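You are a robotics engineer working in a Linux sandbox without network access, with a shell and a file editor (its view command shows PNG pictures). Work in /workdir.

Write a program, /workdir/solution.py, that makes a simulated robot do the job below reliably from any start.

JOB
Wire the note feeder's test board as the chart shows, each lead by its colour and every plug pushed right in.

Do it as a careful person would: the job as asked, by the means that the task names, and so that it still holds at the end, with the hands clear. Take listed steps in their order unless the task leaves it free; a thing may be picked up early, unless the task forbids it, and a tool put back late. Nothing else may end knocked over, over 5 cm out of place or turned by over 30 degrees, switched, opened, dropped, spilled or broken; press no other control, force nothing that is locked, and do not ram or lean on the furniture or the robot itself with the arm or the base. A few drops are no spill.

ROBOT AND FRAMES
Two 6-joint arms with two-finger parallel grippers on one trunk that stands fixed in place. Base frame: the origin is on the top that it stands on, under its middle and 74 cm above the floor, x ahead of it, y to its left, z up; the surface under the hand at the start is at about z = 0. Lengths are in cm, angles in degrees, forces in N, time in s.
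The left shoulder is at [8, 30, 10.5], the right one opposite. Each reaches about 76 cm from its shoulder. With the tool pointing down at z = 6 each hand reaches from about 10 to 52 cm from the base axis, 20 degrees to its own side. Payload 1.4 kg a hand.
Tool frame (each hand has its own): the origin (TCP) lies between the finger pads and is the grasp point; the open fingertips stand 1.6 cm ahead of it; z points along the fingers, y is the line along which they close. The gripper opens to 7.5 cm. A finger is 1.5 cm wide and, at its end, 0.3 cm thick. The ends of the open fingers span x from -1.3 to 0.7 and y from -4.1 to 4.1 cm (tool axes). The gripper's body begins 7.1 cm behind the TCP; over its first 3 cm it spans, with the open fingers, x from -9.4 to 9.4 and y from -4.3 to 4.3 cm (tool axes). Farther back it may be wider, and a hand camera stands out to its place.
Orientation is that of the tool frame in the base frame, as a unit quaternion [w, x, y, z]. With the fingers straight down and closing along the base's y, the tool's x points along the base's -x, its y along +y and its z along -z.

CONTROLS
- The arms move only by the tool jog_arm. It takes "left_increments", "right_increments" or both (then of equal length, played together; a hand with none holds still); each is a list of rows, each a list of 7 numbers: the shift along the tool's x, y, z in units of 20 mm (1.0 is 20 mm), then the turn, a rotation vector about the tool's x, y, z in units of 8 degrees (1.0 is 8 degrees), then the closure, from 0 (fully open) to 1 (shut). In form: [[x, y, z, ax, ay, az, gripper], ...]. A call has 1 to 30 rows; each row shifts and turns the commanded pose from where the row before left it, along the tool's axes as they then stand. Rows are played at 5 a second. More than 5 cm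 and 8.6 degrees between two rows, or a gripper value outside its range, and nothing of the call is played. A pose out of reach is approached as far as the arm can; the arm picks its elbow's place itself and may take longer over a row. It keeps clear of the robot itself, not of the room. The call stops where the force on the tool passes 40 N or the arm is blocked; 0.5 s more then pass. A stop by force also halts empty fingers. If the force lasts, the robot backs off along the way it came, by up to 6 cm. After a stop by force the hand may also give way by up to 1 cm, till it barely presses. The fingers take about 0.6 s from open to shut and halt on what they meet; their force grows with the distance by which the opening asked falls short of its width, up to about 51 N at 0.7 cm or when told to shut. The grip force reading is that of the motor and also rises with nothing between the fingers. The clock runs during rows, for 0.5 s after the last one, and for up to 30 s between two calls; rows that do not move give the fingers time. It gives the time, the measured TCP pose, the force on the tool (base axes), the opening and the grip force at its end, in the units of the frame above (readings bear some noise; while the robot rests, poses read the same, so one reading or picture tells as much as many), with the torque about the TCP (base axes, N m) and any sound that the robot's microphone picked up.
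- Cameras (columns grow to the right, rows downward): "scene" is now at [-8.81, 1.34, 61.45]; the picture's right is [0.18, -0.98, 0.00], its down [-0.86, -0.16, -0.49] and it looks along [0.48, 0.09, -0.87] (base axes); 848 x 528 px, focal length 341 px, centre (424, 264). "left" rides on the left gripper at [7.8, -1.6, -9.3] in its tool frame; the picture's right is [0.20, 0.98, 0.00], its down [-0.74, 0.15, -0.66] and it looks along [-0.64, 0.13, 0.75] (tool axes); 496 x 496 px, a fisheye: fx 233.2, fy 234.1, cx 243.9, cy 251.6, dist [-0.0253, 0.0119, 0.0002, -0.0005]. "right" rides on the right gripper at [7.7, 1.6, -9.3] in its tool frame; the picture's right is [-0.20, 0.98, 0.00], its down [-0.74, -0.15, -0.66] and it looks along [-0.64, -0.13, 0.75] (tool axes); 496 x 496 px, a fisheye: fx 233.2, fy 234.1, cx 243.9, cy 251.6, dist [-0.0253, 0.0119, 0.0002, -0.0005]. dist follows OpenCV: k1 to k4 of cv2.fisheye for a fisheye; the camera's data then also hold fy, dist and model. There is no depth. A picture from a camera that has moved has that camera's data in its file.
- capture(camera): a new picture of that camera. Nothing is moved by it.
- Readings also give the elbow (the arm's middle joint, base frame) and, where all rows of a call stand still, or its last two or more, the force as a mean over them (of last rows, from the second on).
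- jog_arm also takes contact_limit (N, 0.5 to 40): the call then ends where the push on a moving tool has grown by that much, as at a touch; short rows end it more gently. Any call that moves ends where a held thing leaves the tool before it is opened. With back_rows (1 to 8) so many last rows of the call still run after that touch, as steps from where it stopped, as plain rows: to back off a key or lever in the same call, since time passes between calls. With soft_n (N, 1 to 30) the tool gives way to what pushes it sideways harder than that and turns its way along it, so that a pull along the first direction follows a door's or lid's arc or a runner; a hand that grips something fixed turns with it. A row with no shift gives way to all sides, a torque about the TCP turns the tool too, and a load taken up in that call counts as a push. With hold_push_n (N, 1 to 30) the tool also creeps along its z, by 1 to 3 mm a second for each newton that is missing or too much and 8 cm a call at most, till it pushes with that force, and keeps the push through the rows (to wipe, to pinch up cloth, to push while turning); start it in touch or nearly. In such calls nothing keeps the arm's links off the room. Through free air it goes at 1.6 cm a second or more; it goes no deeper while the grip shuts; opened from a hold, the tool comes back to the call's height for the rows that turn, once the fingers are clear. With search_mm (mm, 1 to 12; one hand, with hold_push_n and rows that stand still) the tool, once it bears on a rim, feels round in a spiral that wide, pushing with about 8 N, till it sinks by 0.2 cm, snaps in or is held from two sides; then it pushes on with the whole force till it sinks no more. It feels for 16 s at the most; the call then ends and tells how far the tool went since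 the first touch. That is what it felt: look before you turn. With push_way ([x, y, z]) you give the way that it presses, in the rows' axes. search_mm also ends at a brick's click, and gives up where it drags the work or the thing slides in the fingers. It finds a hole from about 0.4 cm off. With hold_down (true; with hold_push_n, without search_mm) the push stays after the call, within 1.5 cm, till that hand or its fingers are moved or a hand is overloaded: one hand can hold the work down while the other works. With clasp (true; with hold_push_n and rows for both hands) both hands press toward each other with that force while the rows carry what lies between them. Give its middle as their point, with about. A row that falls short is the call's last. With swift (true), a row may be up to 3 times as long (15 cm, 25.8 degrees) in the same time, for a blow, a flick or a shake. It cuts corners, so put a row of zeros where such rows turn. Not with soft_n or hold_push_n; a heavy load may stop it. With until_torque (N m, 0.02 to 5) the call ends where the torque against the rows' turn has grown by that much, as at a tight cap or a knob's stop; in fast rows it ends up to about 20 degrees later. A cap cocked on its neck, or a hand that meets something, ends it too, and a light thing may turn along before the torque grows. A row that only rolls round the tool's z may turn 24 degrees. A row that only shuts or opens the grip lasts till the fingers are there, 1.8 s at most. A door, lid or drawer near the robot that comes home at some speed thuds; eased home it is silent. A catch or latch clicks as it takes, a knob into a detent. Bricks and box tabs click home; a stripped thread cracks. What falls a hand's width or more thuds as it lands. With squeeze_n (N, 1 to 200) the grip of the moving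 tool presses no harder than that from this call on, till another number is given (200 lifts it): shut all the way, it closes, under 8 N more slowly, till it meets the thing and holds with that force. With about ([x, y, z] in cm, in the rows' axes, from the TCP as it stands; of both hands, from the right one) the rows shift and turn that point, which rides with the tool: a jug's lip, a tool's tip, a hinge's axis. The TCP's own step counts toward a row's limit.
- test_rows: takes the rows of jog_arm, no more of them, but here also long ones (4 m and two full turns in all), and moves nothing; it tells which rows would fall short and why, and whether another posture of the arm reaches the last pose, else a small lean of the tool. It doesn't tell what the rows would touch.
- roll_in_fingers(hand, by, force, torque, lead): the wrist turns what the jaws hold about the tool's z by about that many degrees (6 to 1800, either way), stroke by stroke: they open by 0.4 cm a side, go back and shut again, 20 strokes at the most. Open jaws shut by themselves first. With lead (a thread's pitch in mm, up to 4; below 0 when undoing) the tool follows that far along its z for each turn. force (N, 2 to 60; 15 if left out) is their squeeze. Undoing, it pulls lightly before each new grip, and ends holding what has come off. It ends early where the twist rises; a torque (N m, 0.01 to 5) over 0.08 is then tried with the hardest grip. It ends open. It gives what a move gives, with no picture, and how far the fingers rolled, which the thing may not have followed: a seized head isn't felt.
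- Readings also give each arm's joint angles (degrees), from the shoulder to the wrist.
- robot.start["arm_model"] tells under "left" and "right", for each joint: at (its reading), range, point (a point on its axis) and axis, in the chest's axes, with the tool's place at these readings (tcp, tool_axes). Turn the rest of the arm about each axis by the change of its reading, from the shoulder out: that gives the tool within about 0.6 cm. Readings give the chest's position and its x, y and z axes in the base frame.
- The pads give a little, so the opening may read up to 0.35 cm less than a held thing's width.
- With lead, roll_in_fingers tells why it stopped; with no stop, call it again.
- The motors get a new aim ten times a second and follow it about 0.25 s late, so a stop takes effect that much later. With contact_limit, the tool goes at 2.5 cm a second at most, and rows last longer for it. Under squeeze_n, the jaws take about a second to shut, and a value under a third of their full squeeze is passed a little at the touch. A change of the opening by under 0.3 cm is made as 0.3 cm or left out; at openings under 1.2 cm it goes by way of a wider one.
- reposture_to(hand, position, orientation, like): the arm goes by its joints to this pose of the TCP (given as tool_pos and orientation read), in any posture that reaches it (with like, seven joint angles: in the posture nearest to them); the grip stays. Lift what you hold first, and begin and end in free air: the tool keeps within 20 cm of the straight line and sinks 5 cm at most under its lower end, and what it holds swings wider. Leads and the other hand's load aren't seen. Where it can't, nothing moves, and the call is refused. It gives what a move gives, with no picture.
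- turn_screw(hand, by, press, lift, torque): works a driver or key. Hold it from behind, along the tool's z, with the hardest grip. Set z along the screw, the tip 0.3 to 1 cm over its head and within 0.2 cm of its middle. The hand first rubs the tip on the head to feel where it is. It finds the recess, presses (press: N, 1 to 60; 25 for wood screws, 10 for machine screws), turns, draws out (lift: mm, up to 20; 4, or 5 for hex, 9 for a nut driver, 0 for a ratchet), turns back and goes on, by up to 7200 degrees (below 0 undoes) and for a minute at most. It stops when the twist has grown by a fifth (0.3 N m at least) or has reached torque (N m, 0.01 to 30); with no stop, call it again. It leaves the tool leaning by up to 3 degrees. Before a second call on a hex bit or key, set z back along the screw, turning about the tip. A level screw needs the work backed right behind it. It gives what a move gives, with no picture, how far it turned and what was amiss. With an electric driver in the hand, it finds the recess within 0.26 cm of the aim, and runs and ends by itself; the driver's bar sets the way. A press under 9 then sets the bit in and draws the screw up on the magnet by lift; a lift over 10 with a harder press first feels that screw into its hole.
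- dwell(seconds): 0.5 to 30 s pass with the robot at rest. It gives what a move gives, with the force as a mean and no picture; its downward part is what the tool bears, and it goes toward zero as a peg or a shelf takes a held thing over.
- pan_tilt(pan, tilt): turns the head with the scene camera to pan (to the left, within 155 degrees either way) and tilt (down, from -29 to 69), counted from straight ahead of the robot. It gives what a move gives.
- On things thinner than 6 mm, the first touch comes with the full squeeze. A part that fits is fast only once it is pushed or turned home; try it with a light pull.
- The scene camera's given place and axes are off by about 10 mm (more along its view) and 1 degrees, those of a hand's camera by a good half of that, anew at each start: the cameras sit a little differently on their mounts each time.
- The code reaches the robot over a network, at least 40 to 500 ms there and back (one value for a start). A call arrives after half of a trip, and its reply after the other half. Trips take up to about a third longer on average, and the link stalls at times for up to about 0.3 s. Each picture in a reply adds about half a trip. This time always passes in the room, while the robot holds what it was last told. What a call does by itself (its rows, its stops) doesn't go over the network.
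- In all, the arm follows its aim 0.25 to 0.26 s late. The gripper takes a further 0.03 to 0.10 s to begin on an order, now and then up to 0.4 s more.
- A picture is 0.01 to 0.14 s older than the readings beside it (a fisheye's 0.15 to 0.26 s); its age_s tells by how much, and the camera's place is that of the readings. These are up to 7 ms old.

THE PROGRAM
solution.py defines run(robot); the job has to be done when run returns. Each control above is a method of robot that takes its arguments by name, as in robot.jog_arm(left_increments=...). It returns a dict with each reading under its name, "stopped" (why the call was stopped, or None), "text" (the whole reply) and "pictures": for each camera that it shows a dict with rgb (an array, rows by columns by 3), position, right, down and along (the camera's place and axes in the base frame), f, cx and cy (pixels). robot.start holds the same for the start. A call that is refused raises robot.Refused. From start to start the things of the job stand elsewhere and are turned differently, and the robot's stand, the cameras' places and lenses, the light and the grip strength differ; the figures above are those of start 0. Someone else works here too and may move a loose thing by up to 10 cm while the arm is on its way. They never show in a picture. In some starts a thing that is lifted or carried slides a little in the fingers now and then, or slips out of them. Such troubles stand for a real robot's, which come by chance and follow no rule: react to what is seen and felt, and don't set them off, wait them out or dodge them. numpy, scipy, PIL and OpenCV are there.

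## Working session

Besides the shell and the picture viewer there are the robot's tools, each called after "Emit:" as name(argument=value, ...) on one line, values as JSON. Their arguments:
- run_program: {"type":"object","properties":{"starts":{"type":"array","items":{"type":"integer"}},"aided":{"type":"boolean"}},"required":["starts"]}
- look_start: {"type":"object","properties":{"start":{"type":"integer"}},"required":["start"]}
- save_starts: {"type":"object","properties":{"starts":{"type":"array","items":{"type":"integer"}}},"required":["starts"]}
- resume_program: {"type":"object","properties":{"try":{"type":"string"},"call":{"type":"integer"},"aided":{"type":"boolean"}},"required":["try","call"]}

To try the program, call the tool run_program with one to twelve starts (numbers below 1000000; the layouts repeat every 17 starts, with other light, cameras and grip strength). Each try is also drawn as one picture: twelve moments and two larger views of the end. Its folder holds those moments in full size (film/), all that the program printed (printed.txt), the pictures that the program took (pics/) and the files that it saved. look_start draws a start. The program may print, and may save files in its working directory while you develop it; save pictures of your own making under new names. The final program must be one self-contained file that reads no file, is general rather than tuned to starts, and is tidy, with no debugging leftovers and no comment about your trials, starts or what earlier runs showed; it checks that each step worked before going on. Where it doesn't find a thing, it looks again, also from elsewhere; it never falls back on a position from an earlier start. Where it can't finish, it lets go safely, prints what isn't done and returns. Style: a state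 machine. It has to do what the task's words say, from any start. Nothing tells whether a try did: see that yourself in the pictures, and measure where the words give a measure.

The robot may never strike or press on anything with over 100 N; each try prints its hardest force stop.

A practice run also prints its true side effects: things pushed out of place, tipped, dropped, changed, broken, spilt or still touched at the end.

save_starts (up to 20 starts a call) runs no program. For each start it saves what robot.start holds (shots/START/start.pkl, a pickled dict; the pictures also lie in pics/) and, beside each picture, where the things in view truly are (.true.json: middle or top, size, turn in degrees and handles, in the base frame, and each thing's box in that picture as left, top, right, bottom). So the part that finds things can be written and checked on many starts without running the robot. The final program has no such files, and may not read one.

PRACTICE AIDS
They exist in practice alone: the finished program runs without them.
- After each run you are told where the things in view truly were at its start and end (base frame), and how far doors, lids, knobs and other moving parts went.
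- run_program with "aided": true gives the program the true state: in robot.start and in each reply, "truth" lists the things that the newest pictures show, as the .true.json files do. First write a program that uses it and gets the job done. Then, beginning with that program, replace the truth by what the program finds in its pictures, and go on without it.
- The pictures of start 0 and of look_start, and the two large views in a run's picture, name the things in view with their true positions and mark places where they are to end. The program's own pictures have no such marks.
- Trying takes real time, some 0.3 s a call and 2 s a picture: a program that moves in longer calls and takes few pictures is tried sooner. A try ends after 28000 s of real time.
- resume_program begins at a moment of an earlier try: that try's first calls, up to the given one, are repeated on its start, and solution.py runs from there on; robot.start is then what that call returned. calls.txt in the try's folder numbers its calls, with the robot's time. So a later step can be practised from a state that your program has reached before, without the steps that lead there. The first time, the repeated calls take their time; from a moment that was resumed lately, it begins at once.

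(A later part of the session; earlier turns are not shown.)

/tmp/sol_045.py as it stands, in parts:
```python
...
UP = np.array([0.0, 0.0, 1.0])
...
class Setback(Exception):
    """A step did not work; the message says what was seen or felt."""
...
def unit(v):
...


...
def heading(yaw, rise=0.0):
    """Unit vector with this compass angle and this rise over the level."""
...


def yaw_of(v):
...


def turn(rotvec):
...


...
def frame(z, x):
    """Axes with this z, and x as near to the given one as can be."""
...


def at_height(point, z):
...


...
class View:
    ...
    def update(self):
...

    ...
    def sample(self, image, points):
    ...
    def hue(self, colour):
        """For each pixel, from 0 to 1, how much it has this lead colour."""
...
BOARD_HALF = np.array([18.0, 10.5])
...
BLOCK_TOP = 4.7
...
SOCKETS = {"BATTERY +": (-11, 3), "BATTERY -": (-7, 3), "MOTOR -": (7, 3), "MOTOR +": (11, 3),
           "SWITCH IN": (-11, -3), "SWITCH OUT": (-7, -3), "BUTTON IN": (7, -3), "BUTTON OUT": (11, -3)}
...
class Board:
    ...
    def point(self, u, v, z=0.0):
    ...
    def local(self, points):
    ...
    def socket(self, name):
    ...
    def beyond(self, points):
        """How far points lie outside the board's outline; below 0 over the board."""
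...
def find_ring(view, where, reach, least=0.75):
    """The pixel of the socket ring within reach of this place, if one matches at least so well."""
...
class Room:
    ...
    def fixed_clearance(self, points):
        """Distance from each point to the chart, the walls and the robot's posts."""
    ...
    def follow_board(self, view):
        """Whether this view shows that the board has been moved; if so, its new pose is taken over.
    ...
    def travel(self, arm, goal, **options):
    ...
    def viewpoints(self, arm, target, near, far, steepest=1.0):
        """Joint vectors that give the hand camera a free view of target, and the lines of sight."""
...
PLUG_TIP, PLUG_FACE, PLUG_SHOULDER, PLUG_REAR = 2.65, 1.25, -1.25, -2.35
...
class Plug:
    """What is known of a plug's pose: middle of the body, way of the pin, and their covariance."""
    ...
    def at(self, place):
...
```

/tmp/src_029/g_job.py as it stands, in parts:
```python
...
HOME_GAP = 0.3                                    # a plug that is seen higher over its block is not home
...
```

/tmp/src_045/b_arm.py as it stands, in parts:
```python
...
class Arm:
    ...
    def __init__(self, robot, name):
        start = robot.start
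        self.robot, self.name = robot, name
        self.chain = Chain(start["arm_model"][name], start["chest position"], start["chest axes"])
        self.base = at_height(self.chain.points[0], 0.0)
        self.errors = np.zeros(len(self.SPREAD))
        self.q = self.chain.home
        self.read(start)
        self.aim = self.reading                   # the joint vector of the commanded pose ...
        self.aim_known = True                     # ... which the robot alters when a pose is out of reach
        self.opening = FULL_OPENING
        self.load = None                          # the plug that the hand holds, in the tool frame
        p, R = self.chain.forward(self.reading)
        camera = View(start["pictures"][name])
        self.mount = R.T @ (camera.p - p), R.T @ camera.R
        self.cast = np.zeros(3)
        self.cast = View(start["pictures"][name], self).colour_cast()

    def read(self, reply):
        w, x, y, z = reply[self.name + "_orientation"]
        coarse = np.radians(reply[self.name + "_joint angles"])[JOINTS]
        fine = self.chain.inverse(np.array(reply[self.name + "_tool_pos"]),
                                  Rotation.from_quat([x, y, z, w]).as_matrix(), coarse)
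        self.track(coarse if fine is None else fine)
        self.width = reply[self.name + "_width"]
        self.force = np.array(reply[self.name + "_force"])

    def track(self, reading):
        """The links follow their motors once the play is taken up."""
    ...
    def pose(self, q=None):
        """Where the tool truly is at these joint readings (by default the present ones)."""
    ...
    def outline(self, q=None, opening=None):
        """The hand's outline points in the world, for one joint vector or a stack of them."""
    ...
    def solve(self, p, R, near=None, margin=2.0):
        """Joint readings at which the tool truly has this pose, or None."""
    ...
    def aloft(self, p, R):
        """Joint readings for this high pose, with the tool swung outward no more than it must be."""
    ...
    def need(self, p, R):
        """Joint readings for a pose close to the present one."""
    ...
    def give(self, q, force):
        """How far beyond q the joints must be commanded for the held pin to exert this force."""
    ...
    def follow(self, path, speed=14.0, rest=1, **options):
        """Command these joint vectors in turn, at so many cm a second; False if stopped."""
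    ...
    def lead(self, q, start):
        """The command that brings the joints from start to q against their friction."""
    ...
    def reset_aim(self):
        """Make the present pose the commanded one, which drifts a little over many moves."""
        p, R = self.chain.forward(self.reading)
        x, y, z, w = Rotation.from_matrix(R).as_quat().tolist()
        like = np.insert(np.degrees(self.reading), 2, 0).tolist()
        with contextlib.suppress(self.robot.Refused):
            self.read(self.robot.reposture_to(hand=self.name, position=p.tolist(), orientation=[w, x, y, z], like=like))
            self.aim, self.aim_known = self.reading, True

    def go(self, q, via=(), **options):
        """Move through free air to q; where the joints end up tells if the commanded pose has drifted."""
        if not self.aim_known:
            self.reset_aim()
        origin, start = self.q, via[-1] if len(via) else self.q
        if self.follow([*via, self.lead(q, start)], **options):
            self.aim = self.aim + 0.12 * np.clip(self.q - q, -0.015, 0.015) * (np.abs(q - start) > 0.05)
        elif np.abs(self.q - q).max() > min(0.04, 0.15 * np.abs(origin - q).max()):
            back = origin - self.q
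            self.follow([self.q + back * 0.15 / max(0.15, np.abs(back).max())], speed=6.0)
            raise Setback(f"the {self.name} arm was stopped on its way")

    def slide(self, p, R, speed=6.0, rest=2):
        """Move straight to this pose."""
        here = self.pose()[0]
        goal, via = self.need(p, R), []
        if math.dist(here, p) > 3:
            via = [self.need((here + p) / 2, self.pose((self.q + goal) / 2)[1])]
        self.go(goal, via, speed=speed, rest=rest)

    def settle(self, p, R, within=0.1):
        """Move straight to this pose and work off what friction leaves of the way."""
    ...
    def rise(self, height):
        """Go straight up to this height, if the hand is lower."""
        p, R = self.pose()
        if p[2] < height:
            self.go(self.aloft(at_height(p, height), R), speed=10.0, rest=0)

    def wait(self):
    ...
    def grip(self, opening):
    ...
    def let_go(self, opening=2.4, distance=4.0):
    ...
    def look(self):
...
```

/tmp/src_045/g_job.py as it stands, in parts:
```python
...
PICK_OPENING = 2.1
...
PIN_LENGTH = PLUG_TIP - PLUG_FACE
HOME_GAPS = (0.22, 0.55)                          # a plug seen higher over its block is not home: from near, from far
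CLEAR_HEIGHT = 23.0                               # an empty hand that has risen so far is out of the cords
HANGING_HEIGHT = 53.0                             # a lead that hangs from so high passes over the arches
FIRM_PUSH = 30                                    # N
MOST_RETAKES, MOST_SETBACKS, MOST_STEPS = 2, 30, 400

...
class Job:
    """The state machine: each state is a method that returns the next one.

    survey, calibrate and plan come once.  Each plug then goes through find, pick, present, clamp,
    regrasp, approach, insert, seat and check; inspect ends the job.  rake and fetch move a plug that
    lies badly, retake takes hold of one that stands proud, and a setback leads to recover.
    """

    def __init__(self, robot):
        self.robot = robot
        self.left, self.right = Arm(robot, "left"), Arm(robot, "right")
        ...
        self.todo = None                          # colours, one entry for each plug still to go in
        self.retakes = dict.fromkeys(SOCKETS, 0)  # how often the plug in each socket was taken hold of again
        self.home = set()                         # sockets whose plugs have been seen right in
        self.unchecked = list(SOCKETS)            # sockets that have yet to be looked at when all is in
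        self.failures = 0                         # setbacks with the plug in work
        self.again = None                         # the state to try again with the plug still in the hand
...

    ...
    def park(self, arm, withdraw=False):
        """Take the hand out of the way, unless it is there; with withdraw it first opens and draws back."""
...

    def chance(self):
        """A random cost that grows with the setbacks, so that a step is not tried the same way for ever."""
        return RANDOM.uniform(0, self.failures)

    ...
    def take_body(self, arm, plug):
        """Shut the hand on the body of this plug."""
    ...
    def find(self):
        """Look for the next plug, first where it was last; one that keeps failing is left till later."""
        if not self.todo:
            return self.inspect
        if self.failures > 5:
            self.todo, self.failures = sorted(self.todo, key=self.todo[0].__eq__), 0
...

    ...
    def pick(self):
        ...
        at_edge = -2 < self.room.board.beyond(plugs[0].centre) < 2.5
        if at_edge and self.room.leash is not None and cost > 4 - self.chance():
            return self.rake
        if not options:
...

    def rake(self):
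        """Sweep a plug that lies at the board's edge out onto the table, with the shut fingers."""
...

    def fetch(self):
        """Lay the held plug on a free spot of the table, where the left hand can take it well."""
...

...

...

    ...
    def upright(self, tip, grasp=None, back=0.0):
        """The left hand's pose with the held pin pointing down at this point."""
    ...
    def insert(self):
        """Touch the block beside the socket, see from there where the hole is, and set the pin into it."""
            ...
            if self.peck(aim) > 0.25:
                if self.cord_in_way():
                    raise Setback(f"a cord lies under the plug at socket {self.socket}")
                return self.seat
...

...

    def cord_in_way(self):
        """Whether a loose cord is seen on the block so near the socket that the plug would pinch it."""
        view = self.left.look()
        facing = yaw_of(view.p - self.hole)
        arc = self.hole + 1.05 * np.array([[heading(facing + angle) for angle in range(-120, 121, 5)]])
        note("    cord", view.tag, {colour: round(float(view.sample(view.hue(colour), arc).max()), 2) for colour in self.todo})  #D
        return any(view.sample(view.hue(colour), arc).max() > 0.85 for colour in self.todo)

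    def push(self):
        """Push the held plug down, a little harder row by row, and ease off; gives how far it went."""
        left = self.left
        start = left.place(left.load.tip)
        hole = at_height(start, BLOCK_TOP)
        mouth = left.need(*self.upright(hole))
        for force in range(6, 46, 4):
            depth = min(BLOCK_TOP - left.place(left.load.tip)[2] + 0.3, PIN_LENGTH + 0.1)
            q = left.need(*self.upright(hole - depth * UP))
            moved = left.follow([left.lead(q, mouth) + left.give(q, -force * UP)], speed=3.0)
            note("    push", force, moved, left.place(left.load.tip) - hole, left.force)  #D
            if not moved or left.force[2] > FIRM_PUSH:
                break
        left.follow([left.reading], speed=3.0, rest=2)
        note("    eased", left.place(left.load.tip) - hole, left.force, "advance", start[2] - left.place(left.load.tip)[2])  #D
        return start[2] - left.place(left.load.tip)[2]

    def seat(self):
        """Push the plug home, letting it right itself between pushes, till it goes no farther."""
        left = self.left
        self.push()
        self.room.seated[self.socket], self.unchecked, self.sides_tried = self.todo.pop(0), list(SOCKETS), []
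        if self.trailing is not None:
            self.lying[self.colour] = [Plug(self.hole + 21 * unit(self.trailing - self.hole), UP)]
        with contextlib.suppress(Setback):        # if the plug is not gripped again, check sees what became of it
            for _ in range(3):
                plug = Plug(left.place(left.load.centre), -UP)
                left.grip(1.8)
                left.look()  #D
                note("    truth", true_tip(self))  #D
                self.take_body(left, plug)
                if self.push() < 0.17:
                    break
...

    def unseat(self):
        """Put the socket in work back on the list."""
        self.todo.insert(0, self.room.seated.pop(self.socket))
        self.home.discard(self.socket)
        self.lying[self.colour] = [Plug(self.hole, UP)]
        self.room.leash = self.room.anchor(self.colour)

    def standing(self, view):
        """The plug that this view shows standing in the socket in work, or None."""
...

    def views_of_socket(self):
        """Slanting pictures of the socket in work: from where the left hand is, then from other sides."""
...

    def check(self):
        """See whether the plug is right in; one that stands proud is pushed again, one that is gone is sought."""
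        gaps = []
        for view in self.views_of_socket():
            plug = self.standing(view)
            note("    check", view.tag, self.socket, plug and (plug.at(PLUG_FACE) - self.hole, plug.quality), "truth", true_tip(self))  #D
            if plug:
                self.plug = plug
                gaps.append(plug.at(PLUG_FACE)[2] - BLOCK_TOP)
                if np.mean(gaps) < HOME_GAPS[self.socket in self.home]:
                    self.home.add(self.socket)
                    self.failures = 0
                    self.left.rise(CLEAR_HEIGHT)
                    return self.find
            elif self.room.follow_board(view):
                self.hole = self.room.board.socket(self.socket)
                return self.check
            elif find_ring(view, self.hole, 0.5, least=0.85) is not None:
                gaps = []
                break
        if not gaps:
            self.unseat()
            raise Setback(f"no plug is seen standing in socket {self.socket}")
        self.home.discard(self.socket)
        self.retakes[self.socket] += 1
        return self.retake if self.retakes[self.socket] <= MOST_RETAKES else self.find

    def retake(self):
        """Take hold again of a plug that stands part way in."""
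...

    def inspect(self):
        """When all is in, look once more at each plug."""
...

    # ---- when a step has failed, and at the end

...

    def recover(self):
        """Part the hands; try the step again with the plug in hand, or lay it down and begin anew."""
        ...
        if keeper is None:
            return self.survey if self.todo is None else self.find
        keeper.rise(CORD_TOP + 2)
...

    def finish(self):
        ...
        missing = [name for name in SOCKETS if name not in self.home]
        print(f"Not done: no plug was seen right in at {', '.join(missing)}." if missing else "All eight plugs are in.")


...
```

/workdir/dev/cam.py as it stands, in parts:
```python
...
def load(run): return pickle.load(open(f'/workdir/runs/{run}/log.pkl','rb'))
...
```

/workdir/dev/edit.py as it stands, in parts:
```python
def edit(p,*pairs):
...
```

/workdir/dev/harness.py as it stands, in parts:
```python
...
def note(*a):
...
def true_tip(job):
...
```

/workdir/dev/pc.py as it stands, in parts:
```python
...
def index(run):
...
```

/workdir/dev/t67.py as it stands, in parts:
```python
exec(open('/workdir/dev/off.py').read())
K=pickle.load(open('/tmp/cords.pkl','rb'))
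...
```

```bash
cd /workdir; python3 - <<'E'
import sys; sys.path.insert(0,'/workdir/dev'); from edit import edit
edit('b_arm.py',
('''        self.q = self.chain.home
        self.read(start)
''','''        self.q = self.chain.home
        self.sounds = set()                       # what has been heard during this arm's moves
        self.read(start)
'''),
('''        self.force = np.array(reply[self.name + "_force"])
''','''        self.force = np.array(reply[self.name + "_force"])
        self.sounds.update(sound for sound in ("snap", "pop") if sound in reply.get("heard", ""))
'''),
('''        """Make the present pose the commanded one, which drifts a little over many moves."""
''','''        """Make the present pose the commanded one: this ends a push, and the drift of many moves."""
'''),
('''        with contextlib.suppress(self.robot.Refused):
            self.read(self.robot.reposture_to(hand=self.name, position=p.tolist(), orientation=[w, x, y, z], like=like))
            self.aim, self.aim_known = self.reading, True

    def go(self, q, via=(), **options):
        """Move through free air to q; where the joints end up tells if the commanded pose has drifted."""
        if not self.aim_known:
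            self.reset_aim()
        origin, start = self.q, via[-1] if len(via) else self.q
        if self.follow([*via, self.lead(q, start)], **options):
            self.aim = self.aim + 0.12 * np.clip(self.q - q, -0.015, 0.015) * (np.abs(q - start) > 0.05)
''','''        try:
            self.read(self.robot.reposture_to(hand=self.name, position=p.tolist(), orientation=[w, x, y, z], like=like))
            self.aim, self.aim_known = self.reading, True
        except self.robot.Refused:
            note("!! reposture refused")  #D
            self.follow([self.reading], speed=3.0, rest=2)

    def is_near(self, q):
        if math.dist(self.pose()[0], self.pose(q)[0]) > 1.0: note("!! miss", self.name, self.pose()[0] - self.pose(q)[0], np.degrees(self.q - q), self.robot.n)  #D
        return math.dist(self.pose()[0], self.pose(q)[0]) < 1.6

    def go(self, q, via=(), **options):
        """Move through free air to q.  If the hand ends up elsewhere, the command has drifted or a cord holds it."""
        if not self.aim_known:
            self.reset_aim()
        origin, start = self.q, via[-1] if len(via) else self.q
        free = self.follow([*via, self.lead(q, start)], **options)
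        if free and not self.is_near(q):
            self.reset_aim()
            free = self.follow([self.lead(q, self.q)], speed=6.0) and self.is_near(q)
        if free:
            self.aim = self.aim + 0.12 * np.clip(self.q - q, -0.015, 0.015) * (np.abs(q - start) > 0.05)
'''),
('''        """Go straight up to this height, if the hand is lower."""
        p, R = self.pose()
        if p[2] < height:
            self.go(self.aloft(at_height(p, height), R), speed=10.0, rest=0)
''','''        """Go straight up to this height, if the hand is lower, in stages so that a caught cord is felt early."""
        p, R = self.pose()
        for z in np.arange(height, p[2] + 1, -4.0)[::-1]:
            self.go(self.aloft(at_height(p, z), R), speed=10.0, rest=0)
'''))
s=open('src/g_job.py').read()
def between(a,b): return s[s.index(a):s.index(b)]
edit('g_job.py',
('''HOME_GAPS = (0.22, 0.55)                          # a plug seen higher over its block is not home: from near, from far
''','''HOME_GAP = 0.6                                    # a plug that is seen higher over its block has come loose
'''),
('''MOST_RETAKES, MOST_SETBACKS, MOST_STEPS = 2, 30, 400''','''MOST_ALARMS, MOST_RETAKES, MOST_SETBACKS, MOST_STEPS = 3, 3, 40, 500'''),
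('''    regrasp, approach, insert, seat and check; inspect ends the job.  rake and fetch move a plug that
    lies badly, retake takes hold of one that stands proud, and a setback leads to recover.
''','''    regrasp, approach, insert, seat, release and review.  rake and fetch move a plug that lies badly.
    A plug that has not snapped home, or may have popped out, gets a check and perhaps a retake.
    A setback leads to recover.
'''),
('''        self.retakes = dict.fromkeys(SOCKETS, 0)  # how often the plug in each socket was taken hold of again
        self.home = set()                         # sockets whose plugs have been seen right in
        self.unchecked = list(SOCKETS)            # sockets that have yet to be looked at when all is in
''','''        self.alarms = dict.fromkeys(SOCKETS, 0)   # how often a cord was seen in the way at each socket
        self.retakes = dict.fromkeys(SOCKETS, 0)  # how often the plug in each socket was taken hold of again
        self.home = set()                         # sockets whose plugs have snapped home
        self.unchecked = []                       # sockets to look at because a plug was heard to pop out
'''),
('''    def chance(self):
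''','''    def heard(self, sound):
        """Whether this sound has been heard since it was last asked about."""
        heard = sound in self.left.sounds | self.right.sounds
        for arm in (self.left, self.right):
            arm.sounds.discard(sound)
        return heard

    def chance(self):
'''),
('''        if not self.todo:
            return self.inspect
        if self.failures > 5:''','''        if self.failures > 5:'''),
('''        if at_edge and self.room.leash is not None and cost > 4 - self.chance():
''','''        if at_edge and self.room.leash is not None and cost > 4 - self.chance() and any(self.sweeps()):
'''),
(between('    def rake(self):','    def fetch(self):'),'''    def sweeps(self):
        """The strokes with which the left hand can sweep the plug off the board's edge, as lists of joint vectors."""
        left, board = self.left, self.room.board
        place = board.local(self.lying[self.colour][0].centre)[:2]
        across = (np.abs(place) - BOARD_HALF).argmax()
        outward = np.sign(place[across]) * board.axes[:, across]
        edge = board.point(*place) + (0.9 - board.beyond(board.point(*place))) * outward
        stroke = [edge + out * outward + z * UP for out, z in ((0, 7.5), (0, 4.5), (0, 1.9), (2.5, 1.9), (5.5, 1.9))]
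        for lean, along in itertools.product((0.3, 0.1, -0.1), (1, -1)):
            path = [left.solve(p, frame(-UP - lean * outward, along * np.cross(UP, outward))) for p in stroke]
            if all(q is not None for q in path):
                if self.room.fixed_clearance(left.outline(np.array(path), 0.0)).min() > 1.5:
                    yield path

    def rake(self):
        """Sweep a plug that lies at the board's edge out onto the table, with the shut fingers."""
        left, path = self.left, min(self.sweeps(), key=lambda _: self.chance())
        self.park(self.right)
        left.opening = 0.0
        self.room.travel(left, path[0])
        left.settle(*left.pose(path[1]))
        left.follow([left.lead(q, last) for last, q in zip(path[1:], path[2:])], speed=4.0)
        left.look()  #D
        left.rise(10)
        left.opening, self.failures = PICK_OPENING, self.failures + 1
        return self.find

'''),
('''                if self.cord_in_way():
                    raise''','''                if self.alarms[self.socket] < MOST_ALARMS and self.cord_in_way():
                    self.alarms[self.socket] += 1
                    raise'''),
(between('    def cord_in_way(self):','    def unseat(self):'),'''    def cord_in_way(self):
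        """Whether a loose cord, which is thin unlike a shadow, runs so near the socket that the plug would pinch it."""
        view = self.left.look()
        facing = yaw_of(view.p - self.hole)
        arc = self.hole + 1.05 * np.array([[heading(facing + angle) for angle in range(-135, 136, 5)]])
        hues = [view.sample(view.hue(colour), arc)[0] for colour in set(self.todo)]
        note("    cord", view.tag, np.array([ndimage.white_tophat(hue, 9)[3:-3].max() for hue in hues]))  #D
        return any(ndimage.white_tophat(hue, 9)[3:-3].max() > 0.85 for hue in hues)

    def push(self):
        """Push the held plug down, a little harder row by row, and ease off."""
        left = self.left
        hole = at_height(left.place(left.load.tip), BLOCK_TOP)
        mouth = left.need(*self.upright(hole))
        for force in range(6, 46, 4):
            depth = min(BLOCK_TOP - left.place(left.load.tip)[2] + 0.3, PIN_LENGTH + 0.1)
            q = left.need(*self.upright(hole - depth * UP))
            moved = left.follow([left.lead(q, mouth) + left.give(q, -force * UP)], speed=3.0)
            note("    push", force, moved, left.place(left.load.tip) - hole, left.force, left.sounds)  #D
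            if not moved or left.force[2] > FIRM_PUSH:
                break
        left.reset_aim()
        note("    eased", left.place(left.load.tip) - hole, left.force)  #D

    def seat(self):
        """Push the plug till it is heard to snap home, letting it right itself between the pushes."""
        left = self.left
        self.push()
        self.room.seated[self.socket], self.sides_tried = self.todo.pop(0), []
        if self.trailing is not None:
            self.lying[self.colour] = [Plug(self.hole + 21 * unit(self.trailing - self.hole), UP)]
        with contextlib.suppress(Setback):        # if the plug is not gripped again, check sees what became of it
            for _ in range(3):
                if "snap" in left.sounds:
                    break
                plug = Plug(left.place(left.load.centre), -UP)
                left.grip(1.8)
                left.look()  #D
                note("    truth", true_tip(self))  #D
                self.take_body(left, plug)
                self.push()
        left.let_go()
        left.look()  #D
        note("    released", left.sounds, true_tip(self))  #D
        if self.heard("snap"):
            self.home.add(self.socket)
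            self.failures = 0
        return self.release

    def release(self):
        """Rise out of the cords; one that has looped over the gripper's rail holds the hand down and is tipped off."""
        left = self.left
        p, R = left.pose()
        ahead = unit(at_height(R[:, 0], 0))
        for tip in (0, 15, 30, -15, 45):
            with contextlib.suppress(Setback):
                if tip:
                    note("!! shed", tip)  #D
                    left.slide(p + tip / 8 * ahead, turn(math.radians(tip) * np.cross(ahead, UP)) @ R)
                left.rise(CLEAR_HEIGHT)
                return self.review
        raise Setback("a cord is caught on the left hand")

    # ---- plugs that are not home

    def review(self):
        """Choose what comes next: a look at a socket that is in doubt, the next plug, or the end."""
        if self.heard("pop"):
            self.unchecked = list(self.room.seated)
        proud = [name for name in self.room.seated if name not in self.home and self.retakes[name] < MOST_RETAKES]
        self.unchecked = [name for name in self.unchecked if name in self.home]
        if not proud and not self.unchecked:
            return self.find if self.todo else None
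        self.socket = (proud or self.unchecked).pop()
        self.colour, self.hole = self.room.seated[self.socket], self.room.board.socket(self.socket)
        self.room.leash = self.trailing = None
        return self.check

'''),
(between('    def views_of_socket(self):','    def retake(self):'),'''    def check(self):
        """Look at the socket from several sides; a proud plug is pushed again, one that is gone is sought."""
        left, self.plug = self.left, None
        self.park(self.right)
        for q in self.room.viewpoints(left, self.hole, 17, 30, steepest=0.82)[0][:5]:
            self.room.travel(left, q, rest=3)
            view = left.look()
            self.plug = self.standing(view)
            note("    check", view.tag, self.socket, self.plug and (self.plug.at(PLUG_FACE) - self.hole, self.plug.quality), "truth", true_tip(self))  #D
            if self.plug:
                if self.plug.at(PLUG_FACE)[2] > BLOCK_TOP + HOME_GAP:
                    self.home.discard(self.socket)
                break
            if self.room.follow_board(view):
                self.hole = self.room.board.socket(self.socket)
                return self.check
            if find_ring(view, self.hole, 0.5, least=0.85) is not None:
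                self.home.discard(self.socket)
                break
        if self.socket in self.home:
            return self.review
        if self.plug is None:
            self.unseat()
            raise Setback(f"no plug is seen standing in socket {self.socket}")
        self.retakes[self.socket] += 1
        return self.retake

'''),
(between('    def inspect(self):','    # ---- when a step has failed'),''),
('''        self.home.discard(self.socket)
        self.lying[self.colour] = [Plug(self.hole, UP)]''','''        self.lying[self.colour] = [Plug(self.hole, UP)]'''),
('''            return self.survey if self.todo is None else self.find''','''            return self.survey if self.todo is None else self.review'''),
('''f"Not done: no plug was seen right in at {', '.join(missing)}."''','''f"Not done: no plug has snapped home at {', '.join(missing)}."'''),
)
E
bash dev/build.sh clean; python3 dev/lint.py; cp /tmp/sol_045.py /tmp/keep_045.py
```

```text
(no output)
```

```bash
cd /workdir; ls; wc -l src/*.py solution.py; cat dev/build.sh; cat dev/mkjob.py
```

```text
dev
pics
runs
shots
solution.py
src
start0
    76 src/a_head.py
   346 src/b_arm.py
   159 src/c_view.py
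   196 src/d_board.py
   190 src/e_room.py
   198 src/f_plug.py
   786 src/g_job.py
  1910 solution.py
  3861 total
#!/bin/bash
# build.sh clean : the program alone;  build.sh [python lines...] : with the development harness
cd /workdir
if [ "$1" = clean ]; then cat src/[a-z]_*.py | grep -v '#D$' > solution.py; else cat src/[a-z]_*.py dev/harness.py > solution.py; for l in "$@"; do echo "$l" >> solution.py; done; fi
python3 -c "import ast;ast.parse(open('/workdir/solution.py').read())"
"""mkjob.py run 'setup code' 'dev_start body': RESUME line for a clean run (needs /tmp/cal_<run>.pkl from t58.py)"""
exec(open('/workdir/dev/off.py').read())
import base64, textwrap
run=sys.argv[1]; s=run.split('start')[1]
st=pickle.load(open(f'/workdir/shots/{s}/start.pkl','rb')); rob=Fake(st)
job=Job(rob); E,b=pickle.load(open(f'/tmp/cal_{run}.pkl','rb'))
job.left.errors,job.right.errors=E['left'],E['right']
sv=plain_views(run,'scene',{},1,30)[-1]
job.wiring,foot=read_chart(sv)
B0,_=locate_board(sv,np.array([32.0,15,0]),45,range(-180,0,3)); B=Board(*b); foot.centre+=B.centre-B0.centre
job.room=Room(B,foot,(job.left,job.right))
def done(*colours):
    for c in colours:
        for n in job.wiring[c]: job.room.seated[n]=c; job.home.add(n)
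job.right.opening=2.4
exec(sys.argv[2])
def _plain(x):
    if isinstance(x, Fake): return ('$robot',)
    if isinstance(x, (Arm, Chain, Board, Room, Plug, Job)): return ('$' + type(x).__name__, {k: _plain(v) for k, v in vars(x).items() if k != 'survey'})
    if isinstance(x, dict): return {k: _plain(v) for k, v in x.items()}
    if isinstance(x, (list, tuple)): return type(x)(_plain(v) for v in x)
    return x
print('RESUME =',{0:base64.b64encode(zlib.compress(pickle.dumps(('dev_start',_plain(job))))).decode()})
print('def dev_start(self):\n    left, right, room = self.left, self.right, self.room\n    for a in (left, right):\n        a.read(self.robot.start); a.q = a.aim = a.reading\n'+textwrap.indent(sys.argv[3],'    ')+'\nJob.dev_start = dev_start')
```

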